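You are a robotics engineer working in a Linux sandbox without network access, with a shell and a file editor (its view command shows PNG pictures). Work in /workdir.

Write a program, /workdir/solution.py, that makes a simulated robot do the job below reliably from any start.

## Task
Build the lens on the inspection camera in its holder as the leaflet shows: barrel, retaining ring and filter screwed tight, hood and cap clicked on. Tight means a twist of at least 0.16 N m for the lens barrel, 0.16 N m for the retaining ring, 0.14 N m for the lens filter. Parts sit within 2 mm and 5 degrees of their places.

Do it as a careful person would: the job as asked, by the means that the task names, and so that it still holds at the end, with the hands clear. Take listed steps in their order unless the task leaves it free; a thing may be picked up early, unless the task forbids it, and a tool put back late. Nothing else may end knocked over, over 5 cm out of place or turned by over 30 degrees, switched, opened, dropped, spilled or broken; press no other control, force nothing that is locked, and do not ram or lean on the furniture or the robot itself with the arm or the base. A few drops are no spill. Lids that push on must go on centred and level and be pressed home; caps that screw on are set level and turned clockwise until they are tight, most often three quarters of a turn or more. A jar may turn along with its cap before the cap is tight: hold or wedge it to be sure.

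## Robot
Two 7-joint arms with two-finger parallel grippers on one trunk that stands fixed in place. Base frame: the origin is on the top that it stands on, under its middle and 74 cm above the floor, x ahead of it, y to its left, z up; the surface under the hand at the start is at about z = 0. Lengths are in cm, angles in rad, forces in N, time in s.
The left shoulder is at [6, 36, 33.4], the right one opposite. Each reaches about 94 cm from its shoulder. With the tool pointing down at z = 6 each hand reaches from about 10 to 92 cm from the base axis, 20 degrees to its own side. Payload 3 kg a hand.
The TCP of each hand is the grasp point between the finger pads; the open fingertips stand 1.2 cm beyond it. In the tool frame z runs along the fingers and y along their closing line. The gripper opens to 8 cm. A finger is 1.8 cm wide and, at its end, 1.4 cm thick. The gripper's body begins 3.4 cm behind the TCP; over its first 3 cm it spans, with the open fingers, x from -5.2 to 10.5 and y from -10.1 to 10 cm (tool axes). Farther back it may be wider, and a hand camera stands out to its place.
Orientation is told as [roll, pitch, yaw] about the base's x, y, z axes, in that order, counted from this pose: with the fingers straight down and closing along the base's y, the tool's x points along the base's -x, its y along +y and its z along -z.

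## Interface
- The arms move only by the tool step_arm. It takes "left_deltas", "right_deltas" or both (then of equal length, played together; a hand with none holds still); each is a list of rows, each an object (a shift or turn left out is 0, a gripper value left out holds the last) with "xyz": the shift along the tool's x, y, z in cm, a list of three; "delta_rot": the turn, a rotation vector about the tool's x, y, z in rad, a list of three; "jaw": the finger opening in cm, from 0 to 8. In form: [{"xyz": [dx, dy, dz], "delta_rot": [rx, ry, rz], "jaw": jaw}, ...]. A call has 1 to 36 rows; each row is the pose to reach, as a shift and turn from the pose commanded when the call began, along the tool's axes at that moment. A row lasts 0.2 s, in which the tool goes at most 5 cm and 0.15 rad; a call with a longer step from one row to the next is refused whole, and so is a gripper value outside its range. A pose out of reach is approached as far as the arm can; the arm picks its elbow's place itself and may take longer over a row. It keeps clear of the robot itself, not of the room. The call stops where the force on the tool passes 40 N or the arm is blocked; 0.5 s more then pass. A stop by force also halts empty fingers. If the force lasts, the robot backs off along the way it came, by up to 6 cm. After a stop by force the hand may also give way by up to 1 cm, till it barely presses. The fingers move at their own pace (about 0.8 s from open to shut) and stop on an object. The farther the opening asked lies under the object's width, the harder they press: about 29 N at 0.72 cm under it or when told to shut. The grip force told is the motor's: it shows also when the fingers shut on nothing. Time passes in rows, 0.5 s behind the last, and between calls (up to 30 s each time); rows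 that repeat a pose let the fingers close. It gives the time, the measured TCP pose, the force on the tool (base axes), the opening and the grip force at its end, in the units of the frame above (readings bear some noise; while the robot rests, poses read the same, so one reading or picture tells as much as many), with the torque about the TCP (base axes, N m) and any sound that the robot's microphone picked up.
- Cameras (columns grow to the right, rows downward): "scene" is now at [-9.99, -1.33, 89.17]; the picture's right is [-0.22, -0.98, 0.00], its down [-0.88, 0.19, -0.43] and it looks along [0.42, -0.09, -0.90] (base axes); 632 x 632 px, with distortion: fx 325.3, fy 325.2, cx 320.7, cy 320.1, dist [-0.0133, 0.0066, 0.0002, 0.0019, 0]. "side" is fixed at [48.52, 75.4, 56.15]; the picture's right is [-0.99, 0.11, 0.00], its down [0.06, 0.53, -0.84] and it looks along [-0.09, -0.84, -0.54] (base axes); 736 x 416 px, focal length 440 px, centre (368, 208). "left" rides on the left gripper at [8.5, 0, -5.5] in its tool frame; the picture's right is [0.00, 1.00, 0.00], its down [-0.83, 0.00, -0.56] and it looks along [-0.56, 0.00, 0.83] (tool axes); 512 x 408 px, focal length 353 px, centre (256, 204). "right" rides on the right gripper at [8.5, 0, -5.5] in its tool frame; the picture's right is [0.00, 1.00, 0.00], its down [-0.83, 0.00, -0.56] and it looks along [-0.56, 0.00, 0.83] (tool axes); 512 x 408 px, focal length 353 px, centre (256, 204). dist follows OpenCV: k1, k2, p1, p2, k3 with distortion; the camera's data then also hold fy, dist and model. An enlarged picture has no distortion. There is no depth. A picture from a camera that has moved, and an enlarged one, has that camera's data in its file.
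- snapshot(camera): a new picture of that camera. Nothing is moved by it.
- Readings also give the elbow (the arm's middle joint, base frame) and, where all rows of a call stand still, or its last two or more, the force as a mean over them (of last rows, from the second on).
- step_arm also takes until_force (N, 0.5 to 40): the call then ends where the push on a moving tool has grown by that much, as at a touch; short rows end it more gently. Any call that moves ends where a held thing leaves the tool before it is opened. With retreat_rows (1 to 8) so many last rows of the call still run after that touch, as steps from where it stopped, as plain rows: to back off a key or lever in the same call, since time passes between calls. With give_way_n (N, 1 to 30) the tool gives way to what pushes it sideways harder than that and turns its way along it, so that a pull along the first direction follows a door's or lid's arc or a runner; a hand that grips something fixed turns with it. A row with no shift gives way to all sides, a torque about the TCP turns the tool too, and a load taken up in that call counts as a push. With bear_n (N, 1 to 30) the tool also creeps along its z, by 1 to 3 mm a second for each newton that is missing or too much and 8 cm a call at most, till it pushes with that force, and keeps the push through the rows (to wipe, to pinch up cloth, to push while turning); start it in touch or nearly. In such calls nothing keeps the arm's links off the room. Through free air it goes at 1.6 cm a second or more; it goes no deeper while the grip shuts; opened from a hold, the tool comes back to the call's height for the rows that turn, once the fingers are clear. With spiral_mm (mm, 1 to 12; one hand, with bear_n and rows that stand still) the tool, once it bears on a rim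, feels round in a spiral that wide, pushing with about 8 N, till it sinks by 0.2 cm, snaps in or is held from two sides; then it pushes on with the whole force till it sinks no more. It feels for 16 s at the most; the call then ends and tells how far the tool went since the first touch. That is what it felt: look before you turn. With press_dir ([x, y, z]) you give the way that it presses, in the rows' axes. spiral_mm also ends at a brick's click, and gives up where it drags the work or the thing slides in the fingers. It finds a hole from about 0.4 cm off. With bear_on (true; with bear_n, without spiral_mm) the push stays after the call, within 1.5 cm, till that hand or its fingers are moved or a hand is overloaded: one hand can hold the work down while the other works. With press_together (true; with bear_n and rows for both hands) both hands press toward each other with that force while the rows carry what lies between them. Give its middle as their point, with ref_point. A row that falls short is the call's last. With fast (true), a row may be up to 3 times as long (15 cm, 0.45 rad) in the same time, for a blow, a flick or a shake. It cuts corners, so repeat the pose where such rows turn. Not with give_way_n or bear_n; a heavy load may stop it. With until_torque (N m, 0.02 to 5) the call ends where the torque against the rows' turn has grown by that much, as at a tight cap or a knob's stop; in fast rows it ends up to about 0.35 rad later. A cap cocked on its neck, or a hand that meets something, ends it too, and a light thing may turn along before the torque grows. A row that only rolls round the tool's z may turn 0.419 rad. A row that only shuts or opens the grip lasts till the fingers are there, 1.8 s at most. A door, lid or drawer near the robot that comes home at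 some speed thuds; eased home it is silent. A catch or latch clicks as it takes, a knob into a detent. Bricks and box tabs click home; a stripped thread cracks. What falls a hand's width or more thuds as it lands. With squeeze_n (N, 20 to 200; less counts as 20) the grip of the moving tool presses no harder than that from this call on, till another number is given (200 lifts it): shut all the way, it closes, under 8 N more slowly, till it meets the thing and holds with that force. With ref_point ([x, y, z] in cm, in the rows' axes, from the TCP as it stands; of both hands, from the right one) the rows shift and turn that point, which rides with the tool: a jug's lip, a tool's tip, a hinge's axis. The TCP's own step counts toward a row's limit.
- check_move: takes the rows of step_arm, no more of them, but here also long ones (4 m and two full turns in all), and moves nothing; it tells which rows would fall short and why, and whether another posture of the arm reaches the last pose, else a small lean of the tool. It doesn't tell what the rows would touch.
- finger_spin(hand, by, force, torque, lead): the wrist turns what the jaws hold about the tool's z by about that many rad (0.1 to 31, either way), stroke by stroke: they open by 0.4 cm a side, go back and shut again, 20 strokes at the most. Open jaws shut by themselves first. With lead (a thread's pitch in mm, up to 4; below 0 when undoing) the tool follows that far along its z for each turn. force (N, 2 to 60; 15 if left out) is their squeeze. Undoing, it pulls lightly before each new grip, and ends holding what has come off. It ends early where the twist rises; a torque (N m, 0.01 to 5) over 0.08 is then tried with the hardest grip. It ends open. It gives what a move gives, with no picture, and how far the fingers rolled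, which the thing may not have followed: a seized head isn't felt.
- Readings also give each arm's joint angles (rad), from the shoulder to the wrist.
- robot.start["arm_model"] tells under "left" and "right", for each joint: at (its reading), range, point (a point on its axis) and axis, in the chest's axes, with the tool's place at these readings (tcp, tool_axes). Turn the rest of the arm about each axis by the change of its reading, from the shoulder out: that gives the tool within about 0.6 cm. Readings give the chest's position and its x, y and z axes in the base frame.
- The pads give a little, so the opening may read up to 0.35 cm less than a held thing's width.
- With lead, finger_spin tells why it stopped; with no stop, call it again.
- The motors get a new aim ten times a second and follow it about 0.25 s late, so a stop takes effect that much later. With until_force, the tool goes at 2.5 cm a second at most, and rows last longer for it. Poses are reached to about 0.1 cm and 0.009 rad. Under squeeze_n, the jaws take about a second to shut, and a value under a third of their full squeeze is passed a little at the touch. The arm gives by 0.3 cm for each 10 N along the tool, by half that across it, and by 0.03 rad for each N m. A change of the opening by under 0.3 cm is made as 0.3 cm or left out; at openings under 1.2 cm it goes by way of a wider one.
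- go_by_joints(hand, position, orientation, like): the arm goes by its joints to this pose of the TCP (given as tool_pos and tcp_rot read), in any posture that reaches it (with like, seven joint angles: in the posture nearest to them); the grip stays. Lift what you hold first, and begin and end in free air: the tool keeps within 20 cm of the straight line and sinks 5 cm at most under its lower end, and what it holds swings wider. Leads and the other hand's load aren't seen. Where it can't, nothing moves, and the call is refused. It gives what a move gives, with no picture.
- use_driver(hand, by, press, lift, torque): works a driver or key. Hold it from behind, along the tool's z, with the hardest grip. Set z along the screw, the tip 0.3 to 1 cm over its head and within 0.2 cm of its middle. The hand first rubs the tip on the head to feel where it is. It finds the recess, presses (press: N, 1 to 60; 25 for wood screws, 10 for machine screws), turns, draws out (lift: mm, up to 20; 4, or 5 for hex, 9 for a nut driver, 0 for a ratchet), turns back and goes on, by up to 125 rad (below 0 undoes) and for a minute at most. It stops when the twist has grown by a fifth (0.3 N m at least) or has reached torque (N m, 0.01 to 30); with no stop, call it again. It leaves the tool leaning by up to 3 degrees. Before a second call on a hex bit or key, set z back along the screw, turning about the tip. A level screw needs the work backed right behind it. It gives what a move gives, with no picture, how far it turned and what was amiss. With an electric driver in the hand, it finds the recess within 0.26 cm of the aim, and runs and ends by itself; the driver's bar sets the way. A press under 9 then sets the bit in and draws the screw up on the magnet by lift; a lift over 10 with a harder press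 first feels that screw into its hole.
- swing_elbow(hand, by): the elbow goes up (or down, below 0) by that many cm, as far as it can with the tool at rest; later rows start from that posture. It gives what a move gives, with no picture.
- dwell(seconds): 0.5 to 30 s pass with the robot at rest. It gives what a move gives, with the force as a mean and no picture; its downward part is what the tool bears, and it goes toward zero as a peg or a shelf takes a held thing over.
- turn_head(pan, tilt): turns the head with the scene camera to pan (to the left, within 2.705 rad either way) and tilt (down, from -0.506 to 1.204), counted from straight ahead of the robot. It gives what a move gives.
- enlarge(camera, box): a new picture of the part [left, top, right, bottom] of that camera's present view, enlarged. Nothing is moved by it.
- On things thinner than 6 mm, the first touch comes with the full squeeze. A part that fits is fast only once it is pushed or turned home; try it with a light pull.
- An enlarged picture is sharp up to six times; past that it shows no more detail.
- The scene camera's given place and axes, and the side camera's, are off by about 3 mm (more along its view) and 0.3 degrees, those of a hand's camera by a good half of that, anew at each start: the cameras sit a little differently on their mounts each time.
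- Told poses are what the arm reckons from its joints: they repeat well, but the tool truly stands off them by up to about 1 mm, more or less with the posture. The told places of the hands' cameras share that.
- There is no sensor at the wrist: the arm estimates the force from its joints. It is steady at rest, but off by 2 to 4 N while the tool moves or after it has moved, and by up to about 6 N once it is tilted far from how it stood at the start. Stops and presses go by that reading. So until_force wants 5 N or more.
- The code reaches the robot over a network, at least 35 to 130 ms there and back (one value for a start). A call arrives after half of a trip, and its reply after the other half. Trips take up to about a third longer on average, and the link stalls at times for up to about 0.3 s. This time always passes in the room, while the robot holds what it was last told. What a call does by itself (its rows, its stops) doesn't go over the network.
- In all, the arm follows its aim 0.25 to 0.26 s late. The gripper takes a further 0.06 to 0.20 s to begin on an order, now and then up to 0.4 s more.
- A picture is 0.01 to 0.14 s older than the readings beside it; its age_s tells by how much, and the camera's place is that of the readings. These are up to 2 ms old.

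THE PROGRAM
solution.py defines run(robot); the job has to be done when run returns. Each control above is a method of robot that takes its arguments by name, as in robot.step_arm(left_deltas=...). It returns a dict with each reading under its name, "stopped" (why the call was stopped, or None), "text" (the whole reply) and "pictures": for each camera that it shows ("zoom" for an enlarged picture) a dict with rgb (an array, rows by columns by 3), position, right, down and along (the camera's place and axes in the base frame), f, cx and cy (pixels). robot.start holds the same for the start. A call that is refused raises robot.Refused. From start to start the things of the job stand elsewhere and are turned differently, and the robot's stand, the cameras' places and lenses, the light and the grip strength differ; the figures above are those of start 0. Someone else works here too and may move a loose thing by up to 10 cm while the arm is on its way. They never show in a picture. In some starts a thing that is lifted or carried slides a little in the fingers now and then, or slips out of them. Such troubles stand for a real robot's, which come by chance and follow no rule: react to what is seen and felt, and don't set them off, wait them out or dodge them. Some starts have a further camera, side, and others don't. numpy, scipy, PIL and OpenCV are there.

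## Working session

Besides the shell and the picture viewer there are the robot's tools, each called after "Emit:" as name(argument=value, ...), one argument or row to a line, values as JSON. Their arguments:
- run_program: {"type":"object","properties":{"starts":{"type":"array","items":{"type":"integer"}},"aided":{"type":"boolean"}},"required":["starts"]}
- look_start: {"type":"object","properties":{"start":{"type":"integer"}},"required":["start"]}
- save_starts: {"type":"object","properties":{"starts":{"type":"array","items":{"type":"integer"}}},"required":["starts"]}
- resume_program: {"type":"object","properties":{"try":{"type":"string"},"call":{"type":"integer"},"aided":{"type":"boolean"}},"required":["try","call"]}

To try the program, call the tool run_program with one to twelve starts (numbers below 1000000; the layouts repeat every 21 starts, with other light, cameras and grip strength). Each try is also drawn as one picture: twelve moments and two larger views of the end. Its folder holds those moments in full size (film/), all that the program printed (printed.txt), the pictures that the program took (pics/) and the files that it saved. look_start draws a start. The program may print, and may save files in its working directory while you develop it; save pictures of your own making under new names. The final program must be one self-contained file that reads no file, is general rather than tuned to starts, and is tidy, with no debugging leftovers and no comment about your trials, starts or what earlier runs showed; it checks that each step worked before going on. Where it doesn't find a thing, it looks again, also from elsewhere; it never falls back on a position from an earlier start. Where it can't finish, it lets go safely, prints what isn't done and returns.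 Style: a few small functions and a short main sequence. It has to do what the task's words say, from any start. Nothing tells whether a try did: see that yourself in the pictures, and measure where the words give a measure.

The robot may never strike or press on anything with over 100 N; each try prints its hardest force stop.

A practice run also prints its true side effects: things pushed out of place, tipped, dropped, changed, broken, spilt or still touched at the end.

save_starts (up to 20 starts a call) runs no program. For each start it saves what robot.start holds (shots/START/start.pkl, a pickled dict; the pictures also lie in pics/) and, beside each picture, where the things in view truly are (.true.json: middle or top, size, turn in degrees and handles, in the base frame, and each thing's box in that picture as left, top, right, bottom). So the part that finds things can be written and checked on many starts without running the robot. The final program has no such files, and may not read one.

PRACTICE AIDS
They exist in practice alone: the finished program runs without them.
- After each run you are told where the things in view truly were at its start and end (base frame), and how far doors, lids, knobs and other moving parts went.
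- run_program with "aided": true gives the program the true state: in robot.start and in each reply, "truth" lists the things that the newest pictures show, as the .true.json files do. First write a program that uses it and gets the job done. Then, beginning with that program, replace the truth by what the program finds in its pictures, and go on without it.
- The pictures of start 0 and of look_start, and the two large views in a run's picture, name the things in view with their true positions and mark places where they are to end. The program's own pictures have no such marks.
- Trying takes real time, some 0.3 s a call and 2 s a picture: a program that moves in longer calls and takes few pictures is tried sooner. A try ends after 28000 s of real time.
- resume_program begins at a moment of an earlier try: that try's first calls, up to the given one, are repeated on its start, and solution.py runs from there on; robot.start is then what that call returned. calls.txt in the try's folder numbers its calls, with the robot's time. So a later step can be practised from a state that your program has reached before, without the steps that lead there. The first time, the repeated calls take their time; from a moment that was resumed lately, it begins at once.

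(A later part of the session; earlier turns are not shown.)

```bash
cd /workdir && cat src/c_vision.py src/d_bench.py
```

```text
# ---------------------------------------------------------------- pictures

def sample(image, pixels):
    """The image's values at these pixels."""
    flat = pixels.reshape(-1, 2).astype(np.float32) - 0.5
    padded = np.pad(flat, ((0, 512 - len(flat) % 512), (0, 0))).reshape(-1, 512, 2)
    values = cv2.remap(image, padded, None, cv2.INTER_LINEAR, borderMode=cv2.BORDER_REPLICATE)
    return values.reshape(-1, 3)[:len(flat)].reshape(*pixels.shape[:-1], 3)


def edge_field(image, blur, faint):
    """Per pixel: the edge's direction as a vector of twice its angle, and its strength, from 0 to 1."""
    gx, gy = (cv2.Sobel(image, -1, *d, scale=1 / 8) for d in ((1, 0), (0, 1)))
    field = np.stack([gx * gx - gy * gy, 2 * gx * gy, gx * gx + gy * gy], -1).sum(2)
    field = cv2.GaussianBlur(field, (0, 0), blur)
    return field / (field[..., 2:] + faint ** 2)


@dataclass
class Picture:
    position: np.ndarray
    axes: np.ndarray                # columns: right, down, along
    f: float
    centre: tuple
    rgb: np.ndarray = None

    @cached_property
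    def tones(self):
        return cv2.GaussianBlur(np.log(self.rgb.astype(np.float32) + 25), (0, 0), 0.7)

    @cached_property
    def edges(self):
        return edge_field(self.tones, 0.5, 0.06)

    def corrected(self, error):
        """The picture with its camera shifted and turned along its own axes."""
        return replace(self, position=self.position + self.axes @ error[:3], axes=self.axes @ turn(error[3:]))

    def reduced(self, by):
        rgb = cv2.resize(self.rgb, None, fx=by, fy=by, interpolation=cv2.INTER_AREA)
        return replace(self, f=self.f * by, centre=np.multiply(self.centre, by), rgb=rgb)

    def project(self, points):
        local = (points - self.position) @ self.axes
        return self.f * local[..., :2] / np.maximum(local[..., 2:], 0.1) + self.centre

    def scale(self, point):
        """Pixels per cm there."""
        return self.f / max((point - self.position) @ self.axes[:, 2], 0.1)

    def shows(self, points):
        """Which points lie in the picture and not behind the open fingers."""
        pixels = self.project(points)
        across, down = np.moveaxis((pixels - self.centre) / self.f, -1, 0)
        inside = (pixels > 2).all(-1) & (pixels < np.array(self.rgb.shape[1::-1]) - 2).all(-1)
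        return inside & ((down < 0.27) | (abs(across) < 0.37))

    def colours(self, points):
        """The tones at these points; not a number where they are not seen."""
        return np.where(self.shows(points)[..., None], sample(self.tones, self.project(points)), np.nan)

    def normals(self, points, tangents):
        along = unit(self.project(points + 0.01 * tangents) - self.project(points))
        return along[:, ::-1] * [1, -1]

    def support(self, points, tangents, shifts):
        """How well a line's points lie on edges of their direction, for each shift of the line."""
        nx, ny = self.normals(points, tangents).T
        field = sample(self.edges, self.project(points + shifts[:, None]))
        return (field[..., 0] * (nx * nx - ny * ny) + field[..., 1] * 2 * nx * ny).mean(1)

    def nearest_edges(self, points, tangents, reach):
        """For each point of a line: the edge's pixel beside it, the normal there and a weight."""
        pixels, normals = self.project(points), self.normals(points, tangents)
        steps = span(reach + 1, 0.5)
        rays = pixels[:, None] + steps[:, None] * normals[:, None]
        tones = np.mean([sample(self.tones, rays + k * normals[:, None, ::-1] * [1, -1]) for k in range(-2, 3)], 0)
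        rise = np.linalg.norm(tones[:, 2:] - tones[:, :-2], axis=2)
        before, here, after, steps = rise[:, :-2], rise[:, 1:-1], rise[:, 2:], steps[2:-2]
        peaks = (here > before) & (here >= after)
        best = np.arange(len(points)), np.argmax(peaks * np.sqrt(here) * np.exp(-(steps / reach) ** 2), 1)
        fine = (before - after) / np.minimum(before - 2 * here + after, -1e-9)
        offsets = steps[best[1]] + 0.25 * np.clip(fine[best], -1, 1)
        return pixels + offsets[:, None] * normals, normals, peaks[best] * np.minimum(here[best] / 0.06, 1)


# ---------------------------------------------------------------- seeing a part

LOOSELY = dict(rise=0.15, lean=0.06)         # the freedom of a fit where the part need not rest flat


def facets(part):
    """The cross-section's sides and their outward normals."""
    sides = np.roll(part.profile, -1, 0) - part.profile
    return sides, unit(sides[:, ::-1] * [1, -1])


def revolve(part, sections, angles):
    """Vectors (radius, height) of the cross-section turned about the part's axis."""
    local = np.stack([sections[:, 0] * np.cos(angles), sections[:, 0] * np.sin(angles), sections[:, 1]], 1)
    return local @ axes_about(part.axis).T


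def unhidden(part, points, eye):
    """Which points neither the part nor those around it hide."""
    rays = points[:, None] + unit(eye - points)[:, None] * np.linspace(0.2, 3, 50)[:, None] ** 2
    seen = np.ones(len(points), bool)
    for solid in (part, *part.among):
        body = np.zeros((900, 300), np.uint8)
        cv2.fillPoly(body, [np.round(solid.profile * 100).astype(np.int32) + [0, 5]], 1)
        x, y, z = np.moveaxis((rays - solid.foot) @ axes_about(solid.axis) * 100, -1, 0)
        cells = np.clip(z + 5.5, 0, 899).astype(int), np.minimum(np.hypot(x, y) + 0.5, 299).astype(int)
        seen &= ~cv2.erode(body, np.ones((3, 3)))[cells].any(1)
    return seen


def outline(part, eye, n):
    """Points and tangents of the part's contours as seen from there, n to a circle."""
    sides, normals = facets(part)
    x, y, z = (eye - part.foot) @ axes_about(part.axis)
    angles = np.linspace(0, math.tau, n, endpoint=False)
    lines = [(r, h, a, 1, 0, a + math.pi / 2) for r, h in part.bands for a in angles]
    for (r, h), side, before, normal in zip(part.profile, sides, np.roll(normals, 1, 0), normals):
        sight = np.stack([x * np.cos(angles) + y * np.sin(angles) - r, np.full(n, z - h)], 1)
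        if r > 0 and before[0] * normal[1] > before[1] * normal[0]:
            lines += [(r, h, a, 1, 0, a + math.pi / 2) for a in angles[(sight @ before) * (sight @ normal) < 0]]
        grazing = (normal[0] * r + normal[1] * (h - z)) / (normal[0] * math.hypot(x, y) + 1e-9)
        if normal[0] > 0.5 and abs(grazing) < 1:
            count = int(np.linalg.norm(side) * n / 12)
            for k, way in itertools.product(range(count), (1, -1)):
                a = math.atan2(y, x) + way * math.acos(grazing)
                lines.append((*((r, h) + side * (k + 0.5) / count), a, *unit(side), a))
    lines = np.array(lines)
    points, tangents = part.foot + revolve(part, lines[:, :2], lines[:, 2]), revolve(part, lines[:, 3:5], lines[:, 5])
    seen = unhidden(part, points, eye)
    return points[seen], tangents[seen]


def colour_match(part, picture):
    """How like the part's colours the picture is where the part would be, from 0 to 1."""
    sides, normals = facets(part)
    skin = np.array([(*(corner + side * k), *normal) for corner, side, normal in zip(part.profile, sides, normals)
                     for k in np.linspace(0, 1, round(np.linalg.norm(side) / 0.2) + 2)[1:-1]])
    skin, angles = np.repeat(skin, 16, 0), np.tile(np.arange(16) * math.tau / 16, len(skin))
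    upward = (revolve(part, skin[:, 2:], angles)[:, 2] > 0.85) & (skin[:, 0] > 0.65 * part.radius)
    areas = [(part.foot + revolve(part, skin[upward, :2], angles[upward]), part.colour)]
    if part.patch:
        areas.append((part.foot + revolve(part, np.tile(part.patch[:2], (16, 1)), angles[:16]), part.patch[2]))
    match = 1.0
    for points, colour in areas:
        points = points[unhidden(part, points, picture.position) & picture.shows(points)]
        if len(points):
            gain, paler = grid(np.geomspace(0.1 if colour == BLACK else 0.4, 2, 16), [-0.08, 0, 0.12]).T[..., None]
            shades = np.log(np.clip(gain * (colour + paler * (max(colour) - np.array(colour))), 0, 255) + 25)
            misses = np.linalg.norm(sample(picture.tones, picture.project(points))[:, None] - shades, axis=2).min(1)
            match /= 1 + (np.quantile(misses, 0.4) / 0.27) ** 4
    return match


def search(part, picture, shifts, count):
    """Yields the part at the best few of these shifts, each with how well its outline lies on edges there."""
    fit = picture.support(*outline(part, picture.position, 32), shifts)
    for _ in range(count):
        best = fit.argmax()
        yield part.at(part.foot + shifts[best], part.axis), fit[best]
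        fit[np.linalg.norm(shifts - shifts[best], axis=1) < 0.19] = 0


def refine(part, picture, rise=0.03, lean=0.01):
    """The part fitted to the picture's edges, free to rise and lean by about so much, and the share of its
    outline that lies on edges, counted in the direction in which that is least."""
    slack = np.array([0.3, 0.3, rise, lean, lean, 0.1])
    scale = picture.scale(part.middle)
    blur = max(0.8, 0.02 * scale)
    for reach in (0.2, 0.1, 0.05):
        points, tangents = outline(part, picture.position, 100)
        edges, normals, weights = picture.nearest_edges(points, tangents, max(reach * scale, 2))
        inside = ((edges > 3) & (edges < np.array(picture.rgb.shape[1::-1]) - 3)).all(1)
        weights *= inside
        miss = ((picture.project(points) - edges) * normals).sum(1) / blur
        pull = np.stack([((picture.project(points + d) - picture.project(points)) * normals).sum(1)
                         for d in np.eye(3) * 0.001], 1) / (0.001 * blur)
        J = np.hstack([pull, np.cross(points - part.middle, pull)]) * slack
        step = np.zeros(6)
        for tolerance in np.geomspace(max(reach * scale / blur / 2, 1), 1, 6):
            weighted = J.T * weights / (1 + ((miss + J @ step) / tolerance) ** 2) ** 2 / 10
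            step = -np.linalg.solve(weighted @ J + np.eye(6), weighted @ miss)
        axis = turn(step[3:] * slack[3:]) @ part.axis
        part = part.at(part.middle + step[:3] * slack[:3] - axis * part.height / 2, axis)
    wanted, found = (normals.T * share @ normals for share in (0.25 + 0.75 * inside, weights * np.exp(-(miss + J @ step) ** 2)))
    return part, np.linalg.eigvals(np.linalg.solve(wanted + 1e-6 * np.eye(2), found)).real.min()


def best_of(*fits):
    return max(fits, key=lambda fit: fit[1])


def recognise(guesses, picture, shifts, expected=None, **freedom):
    """The best of these guesses at a part's pose fitted to the picture, and a score from 0 to 1."""
    coarse = picture.reduced(min(1, 13 / picture.scale(guesses[0].middle)))
    found = [peak for guess in guesses for peak in search(guess, coarse, shifts, max(1, 6 // len(guesses)))]
    starts = [guess for guess, fit in sorted(found, key=lambda peak: -peak[1])[:6 + len(guesses) // 25] if fit > 0.2]
    best = guesses[0], 0.0
    for guess in filter(None, [expected, *starts]):
        if colour_match(guess, picture) > 0.1:
            guess, fit = refine(guess, picture, **freedom)
            best = best_of(best, (guess, fit * colour_match(guess, picture)))
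    return best


def polish(part, score, picture, floor=0.0):
    """Improves a free fit by beginning it anew from poses scattered around the best one so far."""
    scatter = axes_about(unit(part.middle - picture.position)) * [0.12, 0.12, 0.4]
    for shift, lean in np.random.default_rng(0).normal(size=(150, 2, 3)):
        guess = part.at(part.foot + scatter @ shift, part.axis).turned(turn(0.06 * lean) @ part.axis)
        seen, fit = refine(guess, picture, **LOOSELY)
        if fit > score and seen.lowest > floor - 0.15:
            part, score = best_of((part, score), (seen, fit * colour_match(seen, picture)))
    return part, score


# ---------------------------------------------------------------- the bench

@dataclass
class Block:
    """A box whose edges along its z are rounded; with no width it is a cylinder."""
    middle: np.ndarray
    axes: np.ndarray
    half: tuple
    rounding: float = 0.0

    def distance(self, points):
        x, y, z = np.moveaxis(abs((points - self.middle) @ self.axes) - self.half, -1, 0)
        side = np.hypot(np.maximum(x, 0), np.maximum(y, 0)) + np.minimum(np.maximum(x, y), 0) - self.rounding
        return np.hypot(np.maximum(side, 0), np.maximum(z, 0)) + np.minimum(np.maximum(side, z), 0)


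def upright(x, y, yaw, half_x, half_y, top, rounding=0.0):
    return Block(np.array([x, y, 0]), turn(yaw * UP), (half_x, half_y, top), rounding)


def body(part):
    return Block(part.middle, axes_about(part.axis), (0, 0, part.height / 2), part.radius)


BENCH_WIDTH = 120.0
TRAY_FLOOR, TRAY_RIM, RIM_WIDTH = 0.8, 1.7, 1.3
LEAFLET_WIDTH, LEAFLET_LENGTH, LEAFLET_LEAN, LEAFLET_DEPTH = 42.0, 29.7, deg(26.5), 19.3
PIXEL = 0.2                                 # of views from the top


def top_view(z):
    xs, ys = np.arange(-4, 72, PIXEL), np.arange(-76, 76, PIXEL)
    return grid(xs, ys, [z]).reshape(len(xs), len(ys), 3)


def find_limits(pictures):
    """How far the bench's top goes to the right and to the left, from the change of colour at both its edges."""
    xs, shifts, evidence = np.arange(4, 63, 1.0), span(17, 0.25), 0
    for edge in (-BENCH_WIDTH / 2, BENCH_WIDTH / 2):
        points = grid(xs, shifts + edge, [0]).reshape(len(xs), len(shifts), 3)
        steps = np.ma.masked_invalid([p.colours(points + [0, 1, 0]) - p.colours(points - [0, 1, 0]) for p in pictures])
        steps = np.linalg.norm(np.ma.median(np.ma.median(steps, 0), 0).filled(0), axis=1)
        evidence += np.convolve(steps / steps.max(), np.ones(7), "same")
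    return shifts[evidence.argmax()] + np.array([-1, 1]) * (BENCH_WIDTH / 2 - 0.6)


def find_leaflet(pictures):
    """The middle of its lower edge and its heading, from the paper's bright border."""
    up = np.array([math.sin(LEAFLET_LEAN), 0, math.cos(LEAFLET_LEAN)])
    border = [([0, y, 0], -up) for y in np.linspace(-0.47, 0.47, 16) * LEAFLET_WIDTH]
    border += [(s * up + [0, way * LEAFLET_WIDTH / 2, 0], [0, way, 0]) for s in range(1, 16, 2) for way in (1, -1)]
    points, outward = np.moveaxis(np.array(border), 1, 0)
    best, reach = np.array([48.0, 0.0, 0.0]), np.array([16, 28, 0.25])
    for step in (1.0, 0.2):
        poses = best + grid(span(reach[0], step), span(reach[1], step), span(reach[2], step / 20))
        turned = Rotation.from_rotvec(poses[:, 2:] * UP).as_matrix().transpose(0, 2, 1)
        inside, outside = ((points + way * step * outward) @ turned + poses[:, None] * [1, 1, 0] for way in (-1, 1))
        rise = sum(np.nan_to_num(np.clip((p.colours(inside) - p.colours(outside))[..., 0], -0.3, 0.3)) for p in pictures)
        best, reach = poses[rise.sum(1).argmax()], np.array([1.2, 1.2, 0.06])
    return best


def find_trays(pictures, limits):
    """The outer rectangles of the reddish trays."""
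    points = top_view(TRAY_RIM)
    redness = np.fmin.reduce([picture.colours(points) @ [1, -1, 0] for picture in pictures])
    mask = (redness > 0.3) & (limits[0] < points[..., 1]) & (points[..., 1] < limits[1])
    trays = []
    for contour in cv2.findContours(mask.astype(np.uint8), cv2.RETR_EXTERNAL, cv2.CHAIN_APPROX_NONE)[0]:
        if cv2.contourArea(contour) * PIXEL ** 2 > 150:
            rim = points[contour[:, 0, 1], contour[:, 0, 0]]
            middle, size, yaw = cv2.minAreaRect(rim[:, :2].astype(np.float32))
            fit = least_squares(lambda v: upright(*v, 99).distance(rim) + PIXEL / 2,
                                [*middle, deg(yaw), size[0] / 2, size[1] / 2], loss="cauchy", f_scale=0.15)
            trays.append(upright(*fit.x, TRAY_RIM))
    return trays


def find_spots(picture):
    """Places where edges of all directions lie close together."""
    points = top_view(1.5)
    tones = picture.colours(points)
    seen = cv2.erode(np.isfinite(tones[..., 0]).astype(np.uint8), np.ones((7, 7)))
    field = cv2.GaussianBlur(edge_field(np.nan_to_num(tones), 0.7, 0.15) * seen[..., None], (0, 0), 1.8 / PIXEL)
    busy = field[..., 2] - np.hypot(field[..., 0], field[..., 1])
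    peaks = (busy == maximum_filter(busy, 15)) & (busy > 0.06) & (cv2.erode(seen, np.ones((29, 29))) > 0)
    return points[peaks][np.argsort(-busy[peaks])]


def ways_to_rest(part):
    """Yields sets of axes that the part may have, each with how likely that is and whether it is propped up then."""
    yield [UP], 1, False
    if part.tall or part.astray:
        along_x = part.lying(0)
        yield [turn(yaw * UP) @ along_x for yaw in np.radians(range(0, 360, 10))], 1, False
    if part.astray:
        leans = range(78, 103, 6) if part.tall else range(15, 180, 15)
        yield [-UP], 0.95, False
        yield [turn(lean * heading(yaw)) @ UP for lean, yaw in np.radians(grid(leans, range(0, 360, 15)))], 0.8, True


class Bench:
    """What stands where."""

    def __init__(self):
        self.parts = [replace(part) for part in PARTS]
        self.mount, self.built, self.trays = replace(MOUNT), [], []
        self.misses = []                    # parts as they were sought in vain
        self.limits = [-52.0, 52.0]
        self.fixtures = [upright(-3, 0, 0, 0, 0, 16, 8.5), upright(-8, 0, 0, 3, 0, 90, 5.5)]
        for y in (-36, 36):
            self.fixtures += [upright(6, y, 0, 0, 0, 28, 10.1), upright(-1, y, 0, 6, 2, 9, 7.5)]
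        self.leaflet = [upright(90, 0, 0, 48, 200, 27)]

    def learn(self, pictures):
        self.limits = find_limits(pictures)
        self.trays = find_trays(pictures, self.limits)
        x, y, yaw = find_leaflet(pictures)
        axes = turn(yaw * UP) @ turn([0, LEAFLET_LEAN, 0])
        self.leaflet = [Block([x, y, 0] + axes[:, 0] * 6.5, axes, (7, LEAFLET_WIDTH / 2 + 0.5, LEAFLET_LENGTH + 0.5)),
                        upright(x + LEAFLET_DEPTH + 20, 0, 0, 20, 200, 200)]

    def floor(self, points):
        """The points moved onto the mat or the tray under them."""
        points = points * [1, 1, 0]
        within = sum((tray.distance(points) < -RIM_WIDTH / 2 for tray in self.trays), 0 * points[..., 0])
        return points + np.multiply.outer(within * TRAY_FLOOR, UP)

    def at_rest(self, part):
        """The part as it would rest on the mat or the tray under it."""
        return part.resting(self.floor(part.middle), part.settled(part.axis))

    def is_propped(self, part):
        rest = self.at_rest(part)
        return abs(rest.middle[2] - part.middle[2]) > 0.2 or rest.axis @ part.axis < math.cos(deg(4))

    def furniture(self):
        wall, next_bench = upright(0, self.limits[0] - 20, 0, 200, 20, 200), upright(0, self.limits[1] + 22, 0, 200, 20, 12)
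        return [*self.fixtures, *self.leaflet, wall, next_bench]

    def obstacles(self, but=()):
        blocks = self.furniture()
        for tray, way in itertools.product(self.trays, (1, -1)):
            for along in np.eye(3)[:2]:
                middle = tray.middle + tray.axes @ (way * along * tray.half - way * along * RIM_WIDTH / 2)
                blocks.append(Block(middle, tray.axes, np.where(along, RIM_WIDTH / 2, tray.half)))
        if self.mount.foot is not None and self.mount not in but:
            steps = (6.3, 0.8), (4.7, 2.3), (3.6, 5.2), (3, self.lens_height())
            blocks += [upright(*self.mount.foot[:2], 0, 0, 0, top, radius) for radius, top in steps]
        return blocks + [body(part) for part in self.loose() if part.foot is not None and part not in but]

    def clearance(self, balls, but=(), above=0.12):
        """How far balls (x, y, z, radius) stay from everything, as the least over their last axis."""
        points, radii = balls[..., :3], balls[..., 3]
        middle = points.reshape(-1, 3).mean(0)
        near = (np.linalg.norm(points - middle, axis=-1) + radii).max() + 2
        free = np.min([block.distance(points) for block in self.obstacles(but) if block.distance(middle) < near] + [radii + 2], 0)
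        return (np.where(points[..., 2] - radii < self.floor(points)[..., 2] + above, -1, free) - radii).min(-1)

    def loose(self):
        return [part for part in self.parts if part not in self.built]

    def named(self, name):
        return next(part for part in self.parts if part.name == name)

    def lens_height(self):
        return max(part.seat + part.height for part in (self.mount, *self.built))

    def front(self):
        """The part that the next one has to enter or pass over."""
        return [part for part in (self.mount, *self.built) if part.seat + part.height > self.lens_height() - 0.3][-1]

    def near_lens(self, part, reach):
        return part.foot is not None and apart(part.middle, self.mount.foot) < reach

    def in_sight(self, point, eye):
        """Whether a part can lie there and be seen; the leaflet's drawings are no parts."""
        return (min(block.distance(point) for block in self.furniture()) > 0.5
                and self.leaflet[0].distance(np.linspace(point, eye, 30)).min() > 0)

    def guesses(self, part, spot, picture, reach):
        """Yields the part as it best fits the picture around this spot, in each way that it may rest, with a score."""
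        spot, steps = spot * [1, 1, 0], span(reach, 0.15)
        shifts = self.floor(spot + grid(steps, steps, [0])) - spot
        if part is self.mount:
            shifts[:, 2] = part.seat
        for axes, likely, propped in ways_to_rest(part):
            guesses = [part.resting(spot, axis) for axis in axes]
            seen, score = recognise(guesses, picture, shifts, **LOOSELY if propped else {})
            if propped and score > 0.15:
                seen, score = polish(seen, score, picture, self.floor(seen.middle)[2])
                prop = min(block.distance(seen.middle) for block in self.obstacles([part]))
                score *= 1 if prop < max(part.radius, part.height / 2) + 0.3 else 0.65
            elif part is not self.mount:
                seen = self.at_rest(seen)
            if part.ends_alike and seen.axis @ [0.1, 0.2, 1] < 0:
                seen = seen.turned(-seen.axis)
            yield seen, score * likely * self.in_sight(seen.middle, picture.position)

    def lose(self, part):
        self.misses.append(replace(part))
        part.move_to(None)

    def trust(self, seen):
        return 0.5 ** sum(miss.name == seen.name and apart(miss.middle, seen.middle) < 3 for miss in self.misses)

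    def assign(self, sightings):
        """Gives each loose part one of the places where something was seen, so that all together fit best."""
        parts, places, best = self.loose(), [], {}
        for part, seen, score in sorted(sightings, key=lambda sighting: -sighting[2]):
            if score > 0.15 and not self.near_lens(seen, 5):
                k = next((k for k, place in enumerate(places) if place.distance(seen.middle) < 0.7), len(places))
                places[k:k + 1] = places[k:k + 1] or [body(seen)]
                best.setdefault((part, k), (seen, score * self.trust(seen)))
        scores = [[best.get((part, k), (None, 0))[1] for k in range(len(places) + len(parts))] for part in parts]
        for part, k in zip(parts, linear_sum_assignment(scores, maximize=True)[1]):
            if (part, k) in best:
                part.move_to(best[part, k][0])
```

```bash
cd /workdir && cat src/e_arm.py src/f_plan.py
```

```text
# ---------------------------------------------------------------- arms

CAMERA_PLACE = np.array([8.5, 0.0, -5.5])
CAMERA_AXES = turn([0, -0.5974, 0]) @ np.array([[0.0, -1.0, 0.0], [1.0, 0.0, 0.0], [0.0, 0.0, 1.0]])
TIP = 1.2                                   # the fingertips' end beyond the TCP
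PALM = 3.4                                  # the gripper's body behind it
SQUEEZE = 25                                # N
ELBOW, WRIST = 2, 4                         # the joints that swing the elbow aside and turn the wrist about the forearm
KINDS = np.array([(ELBOW, 0), (ELBOW, 1.5), (ELBOW, -1.5), (WRIST, 2.6), (WRIST, -2.6), (WRIST, 2), (WRIST, -2)])


def hand_balls(jaw):
    """Points of the hand in the tool's frame, each with the room that it needs."""
    fingers = [(x, way * (jaw / 2 + y * thick), z, 0) for x in (-0.9, 0, 0.9) for y in (0, 0.5, 1) for way in (1, -1)
               for z, thick in ((TIP, 1.4), (0, 1.45), (-1, 1.8), (-2.2, 2.4))]
    body = [(x, y, z, 0.5) for x, z in ((-2.1, -3.8), (2.1, -3.8), (-2.8, -8), (2.8, -8)) for y in np.linspace(-9.8, 9.8, 11)]
    boxes = [(x, y, z, 0.45) for x, front in ((-4.95, -5), (7, -5.8), (10.1, -5.9)) for y in (-1.8, 1.8) for z in (front, -9.3)]
    return np.array([*fingers, *body, *boxes, (5, 0, -7, 2.2), (0, 7, -13, 3.5), (0, -7, -13, 3.5)])


def placed(balls, poses):
    """The tool's balls at each of these poses."""
    p, R = (np.array(values) for values in zip(*poses))
    return np.dstack([p[:, None] + balls[:, :3] @ R.transpose(0, 2, 1), np.tile(balls[:, 3], (len(p), 1))])


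def line(start, end, step=3.0):
    """Poses after start up to end, on a straight line."""
    (p0, R0), (p, R) = start, end
    w = rotvec(R0.T @ R)
    n = math.ceil(max(np.linalg.norm(p - p0) / step, np.linalg.norm(w) / 0.14, 1))
    return [(p0 + (p - p0) * k / n, R0 @ turn(w * k / n)) for k in range(1, n + 1)]


def divided(postures, step):
    """The postures after the first, with as many between them as keeps each joint's steps so small."""
    return np.concatenate([np.linspace(a, b, math.ceil(abs(b - a).max() / step + 1e-6) + 1)[1:]
                           for a, b in zip(postures, postures[1:])])


def raised(pose, by):
    return pose[0] + by * UP, pose[1]


class Linkage:
    """An arm's kinematics; postures are rows of joint angles, not a number where there is none."""

    def __init__(self, start, name):
        self.side = 1 if name == "left" else -1
        self.model = {key: np.array(value) for key, value in start["arm_model"][name].items()}
        self.chest = np.array(start["chest position"])
        self.shoulder = self.model["point"][0] + self.chest

    def bearing(self, p):
        return math.atan2(p[1] - self.shoulder[1], p[0] - self.shoulder[0])

    def facing(self, p, twist=0.0):
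        """The tool's axes, fingers down, at p; with no twist the camera is on the shoulder's side."""
        return tool_axes(self.bearing(p) + self.side * twist)

    def twist(self, p, R):
        return math.remainder(self.side * (yaw_of(R) - self.bearing(p)), math.tau)

    def chain(self, postures):
        """The joints' places and axes and the tool's poses."""
        turns = (postures - self.model["at"]).T[..., None] * self.model["axis"][:, None]
        turns = Rotation.from_rotvec(turns.reshape(-1, 3)).as_matrix().reshape(7, -1, 3, 3)
        R, t, places, axes = np.tile(np.eye(3), (len(postures), 1, 1)), self.chest, [], []
        for axis, place, step in zip(self.model["axis"], self.model["point"], turns):
            places.append(R @ place + t)
            axes.append(R @ axis)
            R = R @ step
            t = places[-1] - R @ place
        return np.array(places), np.array(axes), R @ self.model["tcp"] + t, R @ self.model["tool_axes"].T

    def poses(self, postures):
        return list(zip(*self.chain(postures)[2:]))

    def solve(self, p, R, postures, fixed=-1):
        """The postures near these that reach the pose while the fixed joint stays."""
        free = np.arange(7) != np.reshape(fixed, (-1, 1, 1))
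        for _ in range(20):
            places, axes, tcp, tool = self.chain(postures)
            error = np.hstack([(p - tcp) / 100, rotvec(R @ tool.transpose(0, 2, 1))])[..., None]
            there = np.linalg.norm(error, axis=1) < 0.002
            if there.all():
                break
            J = np.dstack([np.cross(axes, tcp - places) / 100, axes]).transpose(1, 2, 0) * free
            step = (J.transpose(0, 2, 1) @ np.linalg.solve(J @ J.transpose(0, 2, 1) + 1e-4 * np.eye(6), error))[..., 0]
            step *= ~there / np.maximum(1, 2 * abs(step).max(1, keepdims=True))
            postures = np.clip(postures + step, *(self.model["range"] + [0.04, -0.04]).T)
        return np.where(there, postures, np.nan)

    def postures(self, path):
        """For each kind of posture that can follow the path, its postures along it: the elbow up, or the wrist turned."""
        (p, R), (fixed, wrist) = path[0], KINDS.T
        first, middle = -self.side * self.bearing(p - 21 * R[:, 2]), self.model["range"][6].mean()
        last = (self.side * yaw_of(R) + first - wrist - middle + math.pi) % math.tau + middle - math.pi
        seeds = np.column_stack(np.broadcast_arrays(first, 0.2, 0, 2.6, wrist, 0.3, last))
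        result = self.solve(p, R, seeds, fixed)[:, None]
        for pose in path[1:]:
            result = result[np.isfinite(result[:, -1, 0])]
            if len(result):
                result = np.hstack([result, self.solve(*pose, result[:, -1])[:, None]])
        return result[np.isfinite(result[:, -1, 0])]

    def link_balls(self, postures):
        """Balls that hold the arm from its elbow to the hand."""
        places, axes, tcp, R = self.chain(postures)
        elbow, wrist, forearm, inward, along = places[3], places[4], -self.side * axes[4], -self.side * axes[5], R[..., 2]
        return np.stack([np.column_stack([middle, np.full(len(tcp), radius)]) for middle, radius in (
            (elbow + 5.5 * axes[3], 6), (elbow - 5.5 * axes[3], 6), (wrist - 34 * forearm, 6), (wrist - 25 * forearm, 6),
            (wrist - 14 * forearm + 7 * inward, 5), (wrist + 7.5 * inward, 6), (wrist, 5.7),
            (tcp - 13 * along, 5), (tcp - 19 * along, 5.5), (tcp - 25 * along, 5.5))], 1)


class Arm(Linkage):
    """One arm with its gripper and hand camera."""

    def __init__(self, robot, name, readings):
        super().__init__(robot.start, name)
        self.robot, self.name, self.readings = robot, name, readings
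        self.camera_error = np.zeros(6)
        self.mount = None                   # the mount's top by this arm's reckoning
        self.offsets = [np.zeros(3)]
        self.aim = self.pose()
        self.load = None                    # what it holds, posed in the tool's frame
        self.trail = []                     # the postures by which it came
        self.snapped = False
        p = self.shoulder * [1, 1, 0] + ([40, 14, 37] if name == "left" else [43, 3, 37])
        self.home = p, self.facing(p)

    def read(self, what):
        return np.array(self.readings[f"{self.name}_{what}"])

    def pose(self):
        R = Rotation.from_euler("xyz", self.read("tcp_rot")).as_matrix() @ tool_axes(0)
        return self.read("tool_pos") + np.median(self.offsets[-5:], 0), R

    def call(self, control, **arguments):
        try:
            reply = getattr(self.robot, control)(**arguments)
        except self.robot.Refused as refusal:
            raise Trouble(f"a move was refused: {refusal}")
        self.readings.update(reply)
        self.snapped |= "snap" in str(reply.get("heard"))
        return reply

    # -- pictures

    def picture(self, point=None, radius=None):
        """The whole view, or the enlarged surroundings of a point."""
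        if point is None:
            told = self.robot.snapshot(camera=self.name)["pictures"][self.name]
        else:
            view = self.view(*self.pose())
            half = np.clip(view.scale(point) * radius, 20, 204) * np.array([512 / 408, 1])
            middle = np.clip(view.project(point), half, [512, 408] - half)
            box = [int(round(v)) for v in (*(middle - half), *(middle + half))]
            told = self.robot.enlarge(camera=self.name, box=box)["pictures"]["zoom"]
        axes = np.stack([told["right"], told["down"], told["along"]], 1)
        tcp = told["position"] - axes @ CAMERA_AXES.T @ CAMERA_PLACE
        self.offsets.append(tcp - self.read("tool_pos"))
        picture = Picture(np.array(told["position"]), axes, told["f"], (told["cx"], told["cy"]), told["rgb"])
        return picture.corrected(self.camera_error)

    def view(self, p, R):
        """The camera as it would stand at this pose of the tool."""
        return Picture(p + R @ CAMERA_PLACE, R @ CAMERA_AXES, 353.0, (256, 204)).corrected(self.camera_error)

    # -- moves

    def rows(self, path):
        p0, R0 = self.aim
        return [{"xyz": list(R0.T @ (p - p0)), "delta_rot": list(rotvec(R0.T @ R))} for p, R in path]

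    def objections(self, path):
        return self.robot.check_move(**{f"{self.name}_deltas": self.rows(path)})["text"]

    def follow(self, path, step=4.5, jaw=None, **options):
        """Goes along a path; returns why it was stopped, if it was."""
        dense = [pose for start, end in zip([self.aim, *path], path) for pose in line(start, end, step)]
        for first in range(0, len(dense), 36):
            part = dense[first:first + 36]
            rows = self.rows(part)
            if jaw is not None:
                rows[0]["jaw"] = jaw
            stopped = self.call("step_arm", **{f"{self.name}_deltas": rows}, **options)["stopped"]
            self.settle(None if stopped else part[-1])
            if stopped:
                return stopped
        return None

    def settle(self, aim=None):
        """Keeps track of the commanded pose, which the measured one follows only roughly."""
        p, R = self.pose()
        if aim is None or np.linalg.norm(p - aim[0]) > 0.3:
            self.aim = p, R
        else:
            self.aim = aim[0] + 0.3 * (p - aim[0]), turn(0.3 * rotvec(R @ aim[1].T)) @ aim[1]

    def go(self, path, **options):
        """Goes along a path through free air and checks that it arrived."""
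        stopped = self.follow(path, **options)
        if stopped or np.linalg.norm(self.pose()[0] - path[-1][0]) > 1:
            raise Trouble(f"the {self.name} hand did not arrive: {stopped or 'out of reach'}")

    def swing(self, postures, goal):
        """Goes by its joints through these postures to the goal, in shorter legs where long ones are refused.
        Returns whether it got there."""
        self.trail, legs = postures, list(divided(postures, 1.2))
        while legs:
            p, R = self.poses(legs[0][None])[0] if legs[1:] else goal
            angles = Rotation.from_matrix(R @ tool_axes(0).T).as_euler("xyz")
            try:
                reply = self.call("go_by_joints", hand=self.name, position=list(p), orientation=list(angles), like=list(legs[0]))
            except Trouble:
                log("  refused", p, legs[0])  #dev
                left = legs[0] - self.read("joint angles")
                if abs(left).max() < 0.3:
                    return False
                legs.insert(0, legs[0] - left / 2)
                continue
            self.settle((p, R))
            if reply["stopped"]:
                raise Trouble(f"the {self.name} arm was stopped: {reply['stopped']}")
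            legs.pop(0)
        return True

    def home_in(self, pose):
        """Takes up what the arm fell short of a pose."""
        for _ in range(2):
            miss = (pose[0] - self.pose()[0]) * [1, 1, 0]
            if np.linalg.norm(miss) > 0.05:
                self.go([(self.aim[0] + miss, pose[1])])

    def rise(self, by, **options):
        self.go([raised(self.aim, by)], step=2, **options)

    def grip(self, jaw, **options):
        self.follow([self.aim], jaw=jaw, **options)

    def open(self):
        if self.read("finger_gap") < 7.8:
            self.grip(8)

    def spin(self, **arguments):
        before = self.aim  #dev
        reply = self.call("finger_spin", hand=self.name, **arguments)
        self.settle()
        log("  spin", reply["fingers rolled"], reply["strokes"], self.pose()[0] - before[0], self.read("tcp_rot")[:2] * 100)  #dev
        return reply

    # -- the load

    def holds(self, fully=False):
        """Whether the fingers' gap fits the load: at its full width, or else also at its narrower end."""
        return self.load.width - (0.4 if fully else 1.1) < self.read("finger_gap") < 2 * self.load.radius + 0.2

    def grasp(self, part):
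        """Shuts the fingers on the part, which they swivel on the bench and centre."""
        self.grip(0, squeeze_n=SQUEEZE)
        log("  gap", self.read("finger_gap"), self.read("grasp_force"))  #dev
        p, R = self.pose()
        lever = np.cross(part.axis, UP) @ R[:, 1]
        self.hold(part.swung(UP * (part.axis @ R[:, 1]) * lever / (lever ** 2 + 0.05), p))
        self.load = self.load.centred()
        if not self.holds():
            raise Trouble(f"the fingers missed the {part.name}")

    def release(self, jaw):
        self.load = None
        self.grip(jaw)

    def hold(self, part):
        """Notes where the part sits in the hand."""
        p, R = self.pose()
        self.load = part.at(R.T @ (part.foot - p), R.T @ part.axis)

    def carried(self):
        p, R = self.pose()
        return self.load.at(p + R @ self.load.foot, R @ self.load.axis)

    def bringing(self, foot, R):
        """The tool's pose with these axes that brings the load's foot there."""
        return foot - R @ self.load.foot, R

    def righted(self, R, axis=UP):
        """The axes nearest to R that give the load this axis."""
        return aligning(R @ self.load.axis, axis) @ R


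# ---------------------------------------------------------------- planning

FREE_POSTURES = ((-0.2, 0, 2.8, 0, 0.55, 0), (-0.3, 0, 2.3, 0, 1.15, 0))     # from the second joint on; the hand is low, or high


def part_balls(part):
    rims = np.repeat([[part.radius, z] for z in (0, part.height / 2, part.height)], 8, 0)
    return np.column_stack([part.foot + revolve(part, rims, np.arange(24) * math.tau / 8), np.zeros(24)])


def standing(part):
    return part.axis[2] > 0.7


def end_grasps(part):
    """Yields the tool's poses on a part that rests on an end, each with how awkward it is."""
    up = part.axis * np.sign(part.axis[2])
    base, frame = part.middle - part.height / 2 * up, aligning(UP, up)
    for yaw, tilt in np.radians(grid(range(0, 360, 10), (0, -32, -25, -18, -10, 10, 20, 33, 42, 48, 52, 57))):
        R = frame @ tool_axes(yaw, tilt)
        if abs(R[2, 1]) < 0.2:
            tips = max(part.grip - 0.15 * (tilt != 0), 0.25) if standing(part) else 0.25
            under_palm = part.height - (PALM - 0.6 - part.radius * abs(math.sin(tilt))) / math.cos(tilt)
            height = max(tips + TIP * math.cos(tilt) + 0.9 * abs(math.sin(tilt)), under_palm)
            back = 0.5 * (tilt > 0.7) * heading(yaw)        # so the pads' lowest corners meet the part's middle
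            awkward = (3 + 2 * abs(tilt)) * (tilt != 0) if standing(part) else 2 + 3 * (deg(-30) < tilt < deg(50))
            yield (base + frame @ (height * UP + back), R), awkward
            if tilt == 0 and base[2] + height - TIP < TRAY_RIM < base[2] + part.height - 0.2:
                yield (base * [1, 1, 0] + (TRAY_RIM + TIP + 0.05) * UP, tool_axes(yaw)), awkward + 3.5


def side_grasps(part):
    """The same for a part that lies on its side."""
    level, hand = tool_axes(math.atan2(part.axis[1], part.axis[0])), hand_balls(8)[:, :3]
    for end, lean, roll, skew in np.radians(grid((0, 180), (-30, -15, 0, 15, 30, 45, 52), (0, -18, 18), (0, -25, 25))):
        R = turn(skew * UP) @ turn(roll * part.axis) @ turn(-lean * np.cross(part.axis, UP)) @ turn(end * UP) @ level
        if part.tall:                                       # a leaning palm has to clear the end
            places = [2.5, part.height / 2, part.height - 2] if abs(lean) < 0.3 else [part.height - 2 if lean > 0 else 2]
        else:
            places = [] if skew else [part.shoulder / 2]
        for along in places:
            p = part.foot + along * part.axis - abs(roll) * 1.5 * R[:, 2]
            stays_down = ((p + hand @ R.T - part.foot) @ part.axis).min() < 1 if part.tall else lean < 0.5
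            awkward = 2.95 + (part.height - along) / 4 - 2 * lean + 4 * abs(roll) + 4 * abs(skew) + 2 * stays_down
            yield (p, R), awkward
            if not part.tall:
                yield (p + 0.7 * UP, R), awkward + 2


def grasps(part):
    """A grasp's awkwardness is 0 if it can build the part in, and under 2.5 if it can turn it toward standing."""
    return end_grasps(part) if abs(part.axis[2]) > 0.7 else side_grasps(part)


def setting(arm, place, R):
    """The pose with these axes that sets the load on the place, and how far it falls where the hand cannot get so low."""
    pose = arm.bringing(arm.load.resting(place, R @ arm.load.axis).foot, R)
    balls = placed(hand_balls(arm.load.jaw), [pose])[0]
    fall = max(0, place[2] + 0.1 - min(balls[:, 2] - balls[:, 3]))
    return raised(pose, fall), fall


def attitudes(arm):
    """The tool's axes that leave the load standing, or tipping onto its foot; else lying, or upside down."""
    load = arm.load
    axes = [turn([0, lean, 0]) @ UP for lean in np.radians([0] if load.tall else [0, 20, -20, 35, -35])]
    holds = [arm.righted(tool_axes(0), axis) for axis in (*axes, load.lying(0), load.lying(math.pi), -UP)]
    return [R for R in holds if R[2, 2] < 0 and setting(arm, np.zeros(3), R)[1] < (0.2 if load.tall else 0.9)]


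def withdrawn(pose, by=6):
    """The pose drawn back along the fingers, from where the hand's camera looks at the grasp's place."""
    return raised((pose[0] - by * pose[1][:, 2], pose[1]), by / 4)


class Planner:
    """Finds grasps, places and paths at which the whole arm is clear of the bench and the other arm."""

    def __init__(self, bench, arms):
        self.bench, self.arms = bench, arms
        self.whim = 0                       # grows with each failed try, and varies the choices

    def hand_room(self, load, poses, jaw, but=(), above=0.12):
        balls = np.r_[hand_balls(jaw), part_balls(load)] if load else hand_balls(jaw)
        return self.bench.clearance(placed(balls, poses), but, above)

    def link_room(self, arm, postures):
        other, balls = self.arms[arm is self.arms[0]], arm.link_balls(postures)
        hand = np.array([(0, 0, -1, 5.5), (0, 7, -6, 5), (0, -7, -6, 5), (8, 0, -7, 4.5), (-3, 0, -7, 4)])
        others = np.r_[other.link_balls(other.read("joint angles")[None])[0], placed(hand, [other.aim])[0]]
        own = np.hstack([balls, placed(hand, arm.poses(postures))])[:, :, None]
        between = np.linalg.norm(own[..., :3] - others[:, :3], axis=-1) - own[..., 3] - others[:, 3]
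        return np.minimum(self.bench.clearance(balls), between.min((1, 2)) - 2)

    def postures(self, arm, path):
        """The postures at the path's start from which the arm's links stay clear along it."""
        return [along[0] for along in arm.postures(path) if self.link_room(arm, along).min() > 0]

    def ladder(self, arm, posture, jaw):
        """Ever higher postures over this one; farther out, or with a straighter wrist, where that is needed."""
        rungs = [posture]
        straighter, fixed, ahead, outward = grid([0, 1], [ELBOW, WRIST], [0, 1], range(0, 12, 2)).T
        for rise in (3, 4, 5, 7, 10):
            seeds = np.tile(rungs[-1], (len(fixed), 1))
            seeds[:, WRIST + 1] *= 1 - 0.7 * straighter
            _, _, (p, *_), R = arm.chain(seeds)
            shifts = outward[:, None] * np.where(ahead[:, None], heading(0), heading(arm.bearing(p)))
            higher = arm.solve(p + rise * UP + shifts, R, seeds, fixed)
            solved = np.isfinite(higher[:, 0])
            if solved.any():
                room = np.minimum(self.hand_room(arm.load, arm.poses(higher[solved]), jaw), self.link_room(arm, higher[solved]))
                rungs.append(higher[solved][np.argmax(np.minimum(room, 1.8) - (outward / 20 + straighter / 2)[solved])])
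        return rungs[1:]

    def route(self, arm, goal, jaw, height):
        """The postures of a short, clear way to this one, or None. Only near its ends may it be tight or under that height."""
        start = arm.read("joint angles")
        ends = arm.poses(np.array([start, goal]))
        tight, links = self.hand_room(arm.load, ends, jaw), min(0, self.link_room(arm, start[None])[0] - 0.3)
        nodes = [start, goal, *arm.trail, *self.ladder(arm, start, jaw), *self.ladder(arm, goal, jaw)]
        nodes += [np.r_[-arm.side * arm.bearing(p) + aside, rest] for p, _ in ends for aside in (0, -0.5, 0.5) for rest in FREE_POSTURES]

        def clear(a, b):
            postures = divided([nodes[a], nodes[b]], 0.05)
            poses = arm.poses(postures)
            off = np.array([[np.linalg.norm(p - end) for end, _ in ends] for p, _ in poses])
            needed = np.minimum(1.5, (tight + 0.05 * off).min(1)) - 0.15
            room = self.hand_room(arm.load, poses, jaw, above=np.minimum(height, 1 + off.min(1, keepdims=True) / 4))
            return (room > needed).all() and self.link_room(arm, postures).min() > links

        queue, reached = [(0, 0, [1])], set()
        while queue:
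            _, length, way = heapq.heappop(queue)
            if way[0] not in reached and (len(way) == 1 or clear(*way[:2])):
                if way[0] == 0:
                    return [nodes[k] for k in way]
                reached.add(way[0])
                for k, node in enumerate(nodes):
                    longer = length + 0.2 + np.linalg.norm(node - nodes[way[0]])
                    heapq.heappush(queue, (longer + np.linalg.norm(node - start), longer, [k, *way]))
        return None

    def picks(self, part, arms, last_used=None):
        """Ways to take the part, the best first, as (arm, pose, jaw, awkwardness)."""
        centred, awkward = zip(*grasps(part))
        awkward = np.add(awkward, self.bench.is_propped(part))
        choices, width = [], 2 * part.radius
        for jaw, aside, fuss in ((part.jaw, 0, 0), (width + 0.7, 0, 0.7), (8, 3.65 - part.radius, 2), (8, part.radius - 3.65, 2)):
            poses = [(p + aside * R[:, 1], R) for p, R in centred]
            rooms = np.min([self.hand_room(None, [raised(pose, by) for pose in poses], opening, [part])
                            for by, opening in ((0, width), (0, jaw), (2.5, jaw), (5, jaw))], 0)
            for arm, (pose, room, extra) in itertools.product(arms, zip(poses, rooms, awkward)):
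                wrist = np.linalg.norm(pose[0] - 21 * pose[1][:, 2] - arm.shoulder)
                if room > 0.03 and 14 < wrist < 78:
                    cost = extra + fuss + 2.5 * max(0, 0.9 - room) + 2 * (room < 0.15) + abs(arm.twist(*pose)) / 5
                    cost += wrist / 40 + (wrist < 33) + 0.2 * (arm is not last_used)
                    cost += self.whim / 3 * math.cos(yaw_of(pose[1]) - 2.4 * self.whim)
                    choices.append((cost, (arm, pose, jaw, extra)))
        return [choice for _, choice in sorted(choices, key=lambda choice: choice[0])]

    def places(self, arm):
        """Free places on the bench at which this arm can take its load from above, the nearest first."""
        places = self.bench.floor(grid(np.arange(10, 60, 2.0), np.arange(-56, 57, 2.0), [0]))
        room = np.min([block.distance(places + 0.5 * UP) for block in self.bench.obstacles()], 0) - arm.load.radius
        space = np.min([block.distance(places + 6 * UP) for block in self.bench.furniture()], 0)
        reach = np.linalg.norm((places - arm.shoulder)[:, :2], axis=1)
        good = (room > 1.2) & (space > 6) & (29 < reach) & (reach < 62)
        good &= np.linalg.norm((places - self.bench.mount.foot)[:, :2], axis=1) > 15
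        cost = np.linalg.norm(places - arm.aim[0], axis=1) / 10 - np.minimum(room, 4.5) - np.minimum(places[:, 0], 24) / 5
        cost += self.whim * np.cos(places[:, 1] / 3 + 2.4 * self.whim)
        return places[good][np.argsort(cost[good])]

    def within_reach(self, part, arms=None, awkward=math.inf, among=150):
        """Whether the part can be taken with a grasp less awkward than that."""
        poses = [(arm, pose) for arm, pose, _, extra in self.picks(part, arms or self.arms) if extra < awkward]
        return any(self.postures(arm, [withdrawn(pose), pose]) for arm, pose in poses[:among])

    def will_be_barred(self, part):
        """Whether the part can be taken now, but not when its turn has come."""
        later = copy.copy(self.bench)
        later.built = later.parts[:later.parts.index(part)]
        return not Planner(later, self.arms).within_reach(part) and self.within_reach(part)

    def rests(self, arm):
        """Yields places for the load where it is better to take, each with the pose that sets it down there."""
        for axes, place in itertools.product(attitudes(arm), self.places(arm)[:120]):
            for twist in np.radians([0, -30, 30, -60, 60, -90, 90, -120, 120, -150, 150, 180]):
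                R = turn(UP * (arm.bearing(place) + arm.side * twist - yaw_of(axes))) @ axes
                part, (pose, _) = arm.load.resting(place, arm.load.settled(R @ arm.load.axis)), setting(arm, place, R)
                rooms = (self.hand_room(load, [raised(pose, by), withdrawn(pose)], part.jaw) for load, by in ((None, 0.1), (arm.load, 0.6)))
                if all(room.min() > 0.6 for room in rooms) and self.postures(arm, [pose]):
                    if self.within_reach(part, [arm], 0.1 if standing(part) else 2.5, 30):
                        yield part, pose
                    elif standing(part):
                        break
```

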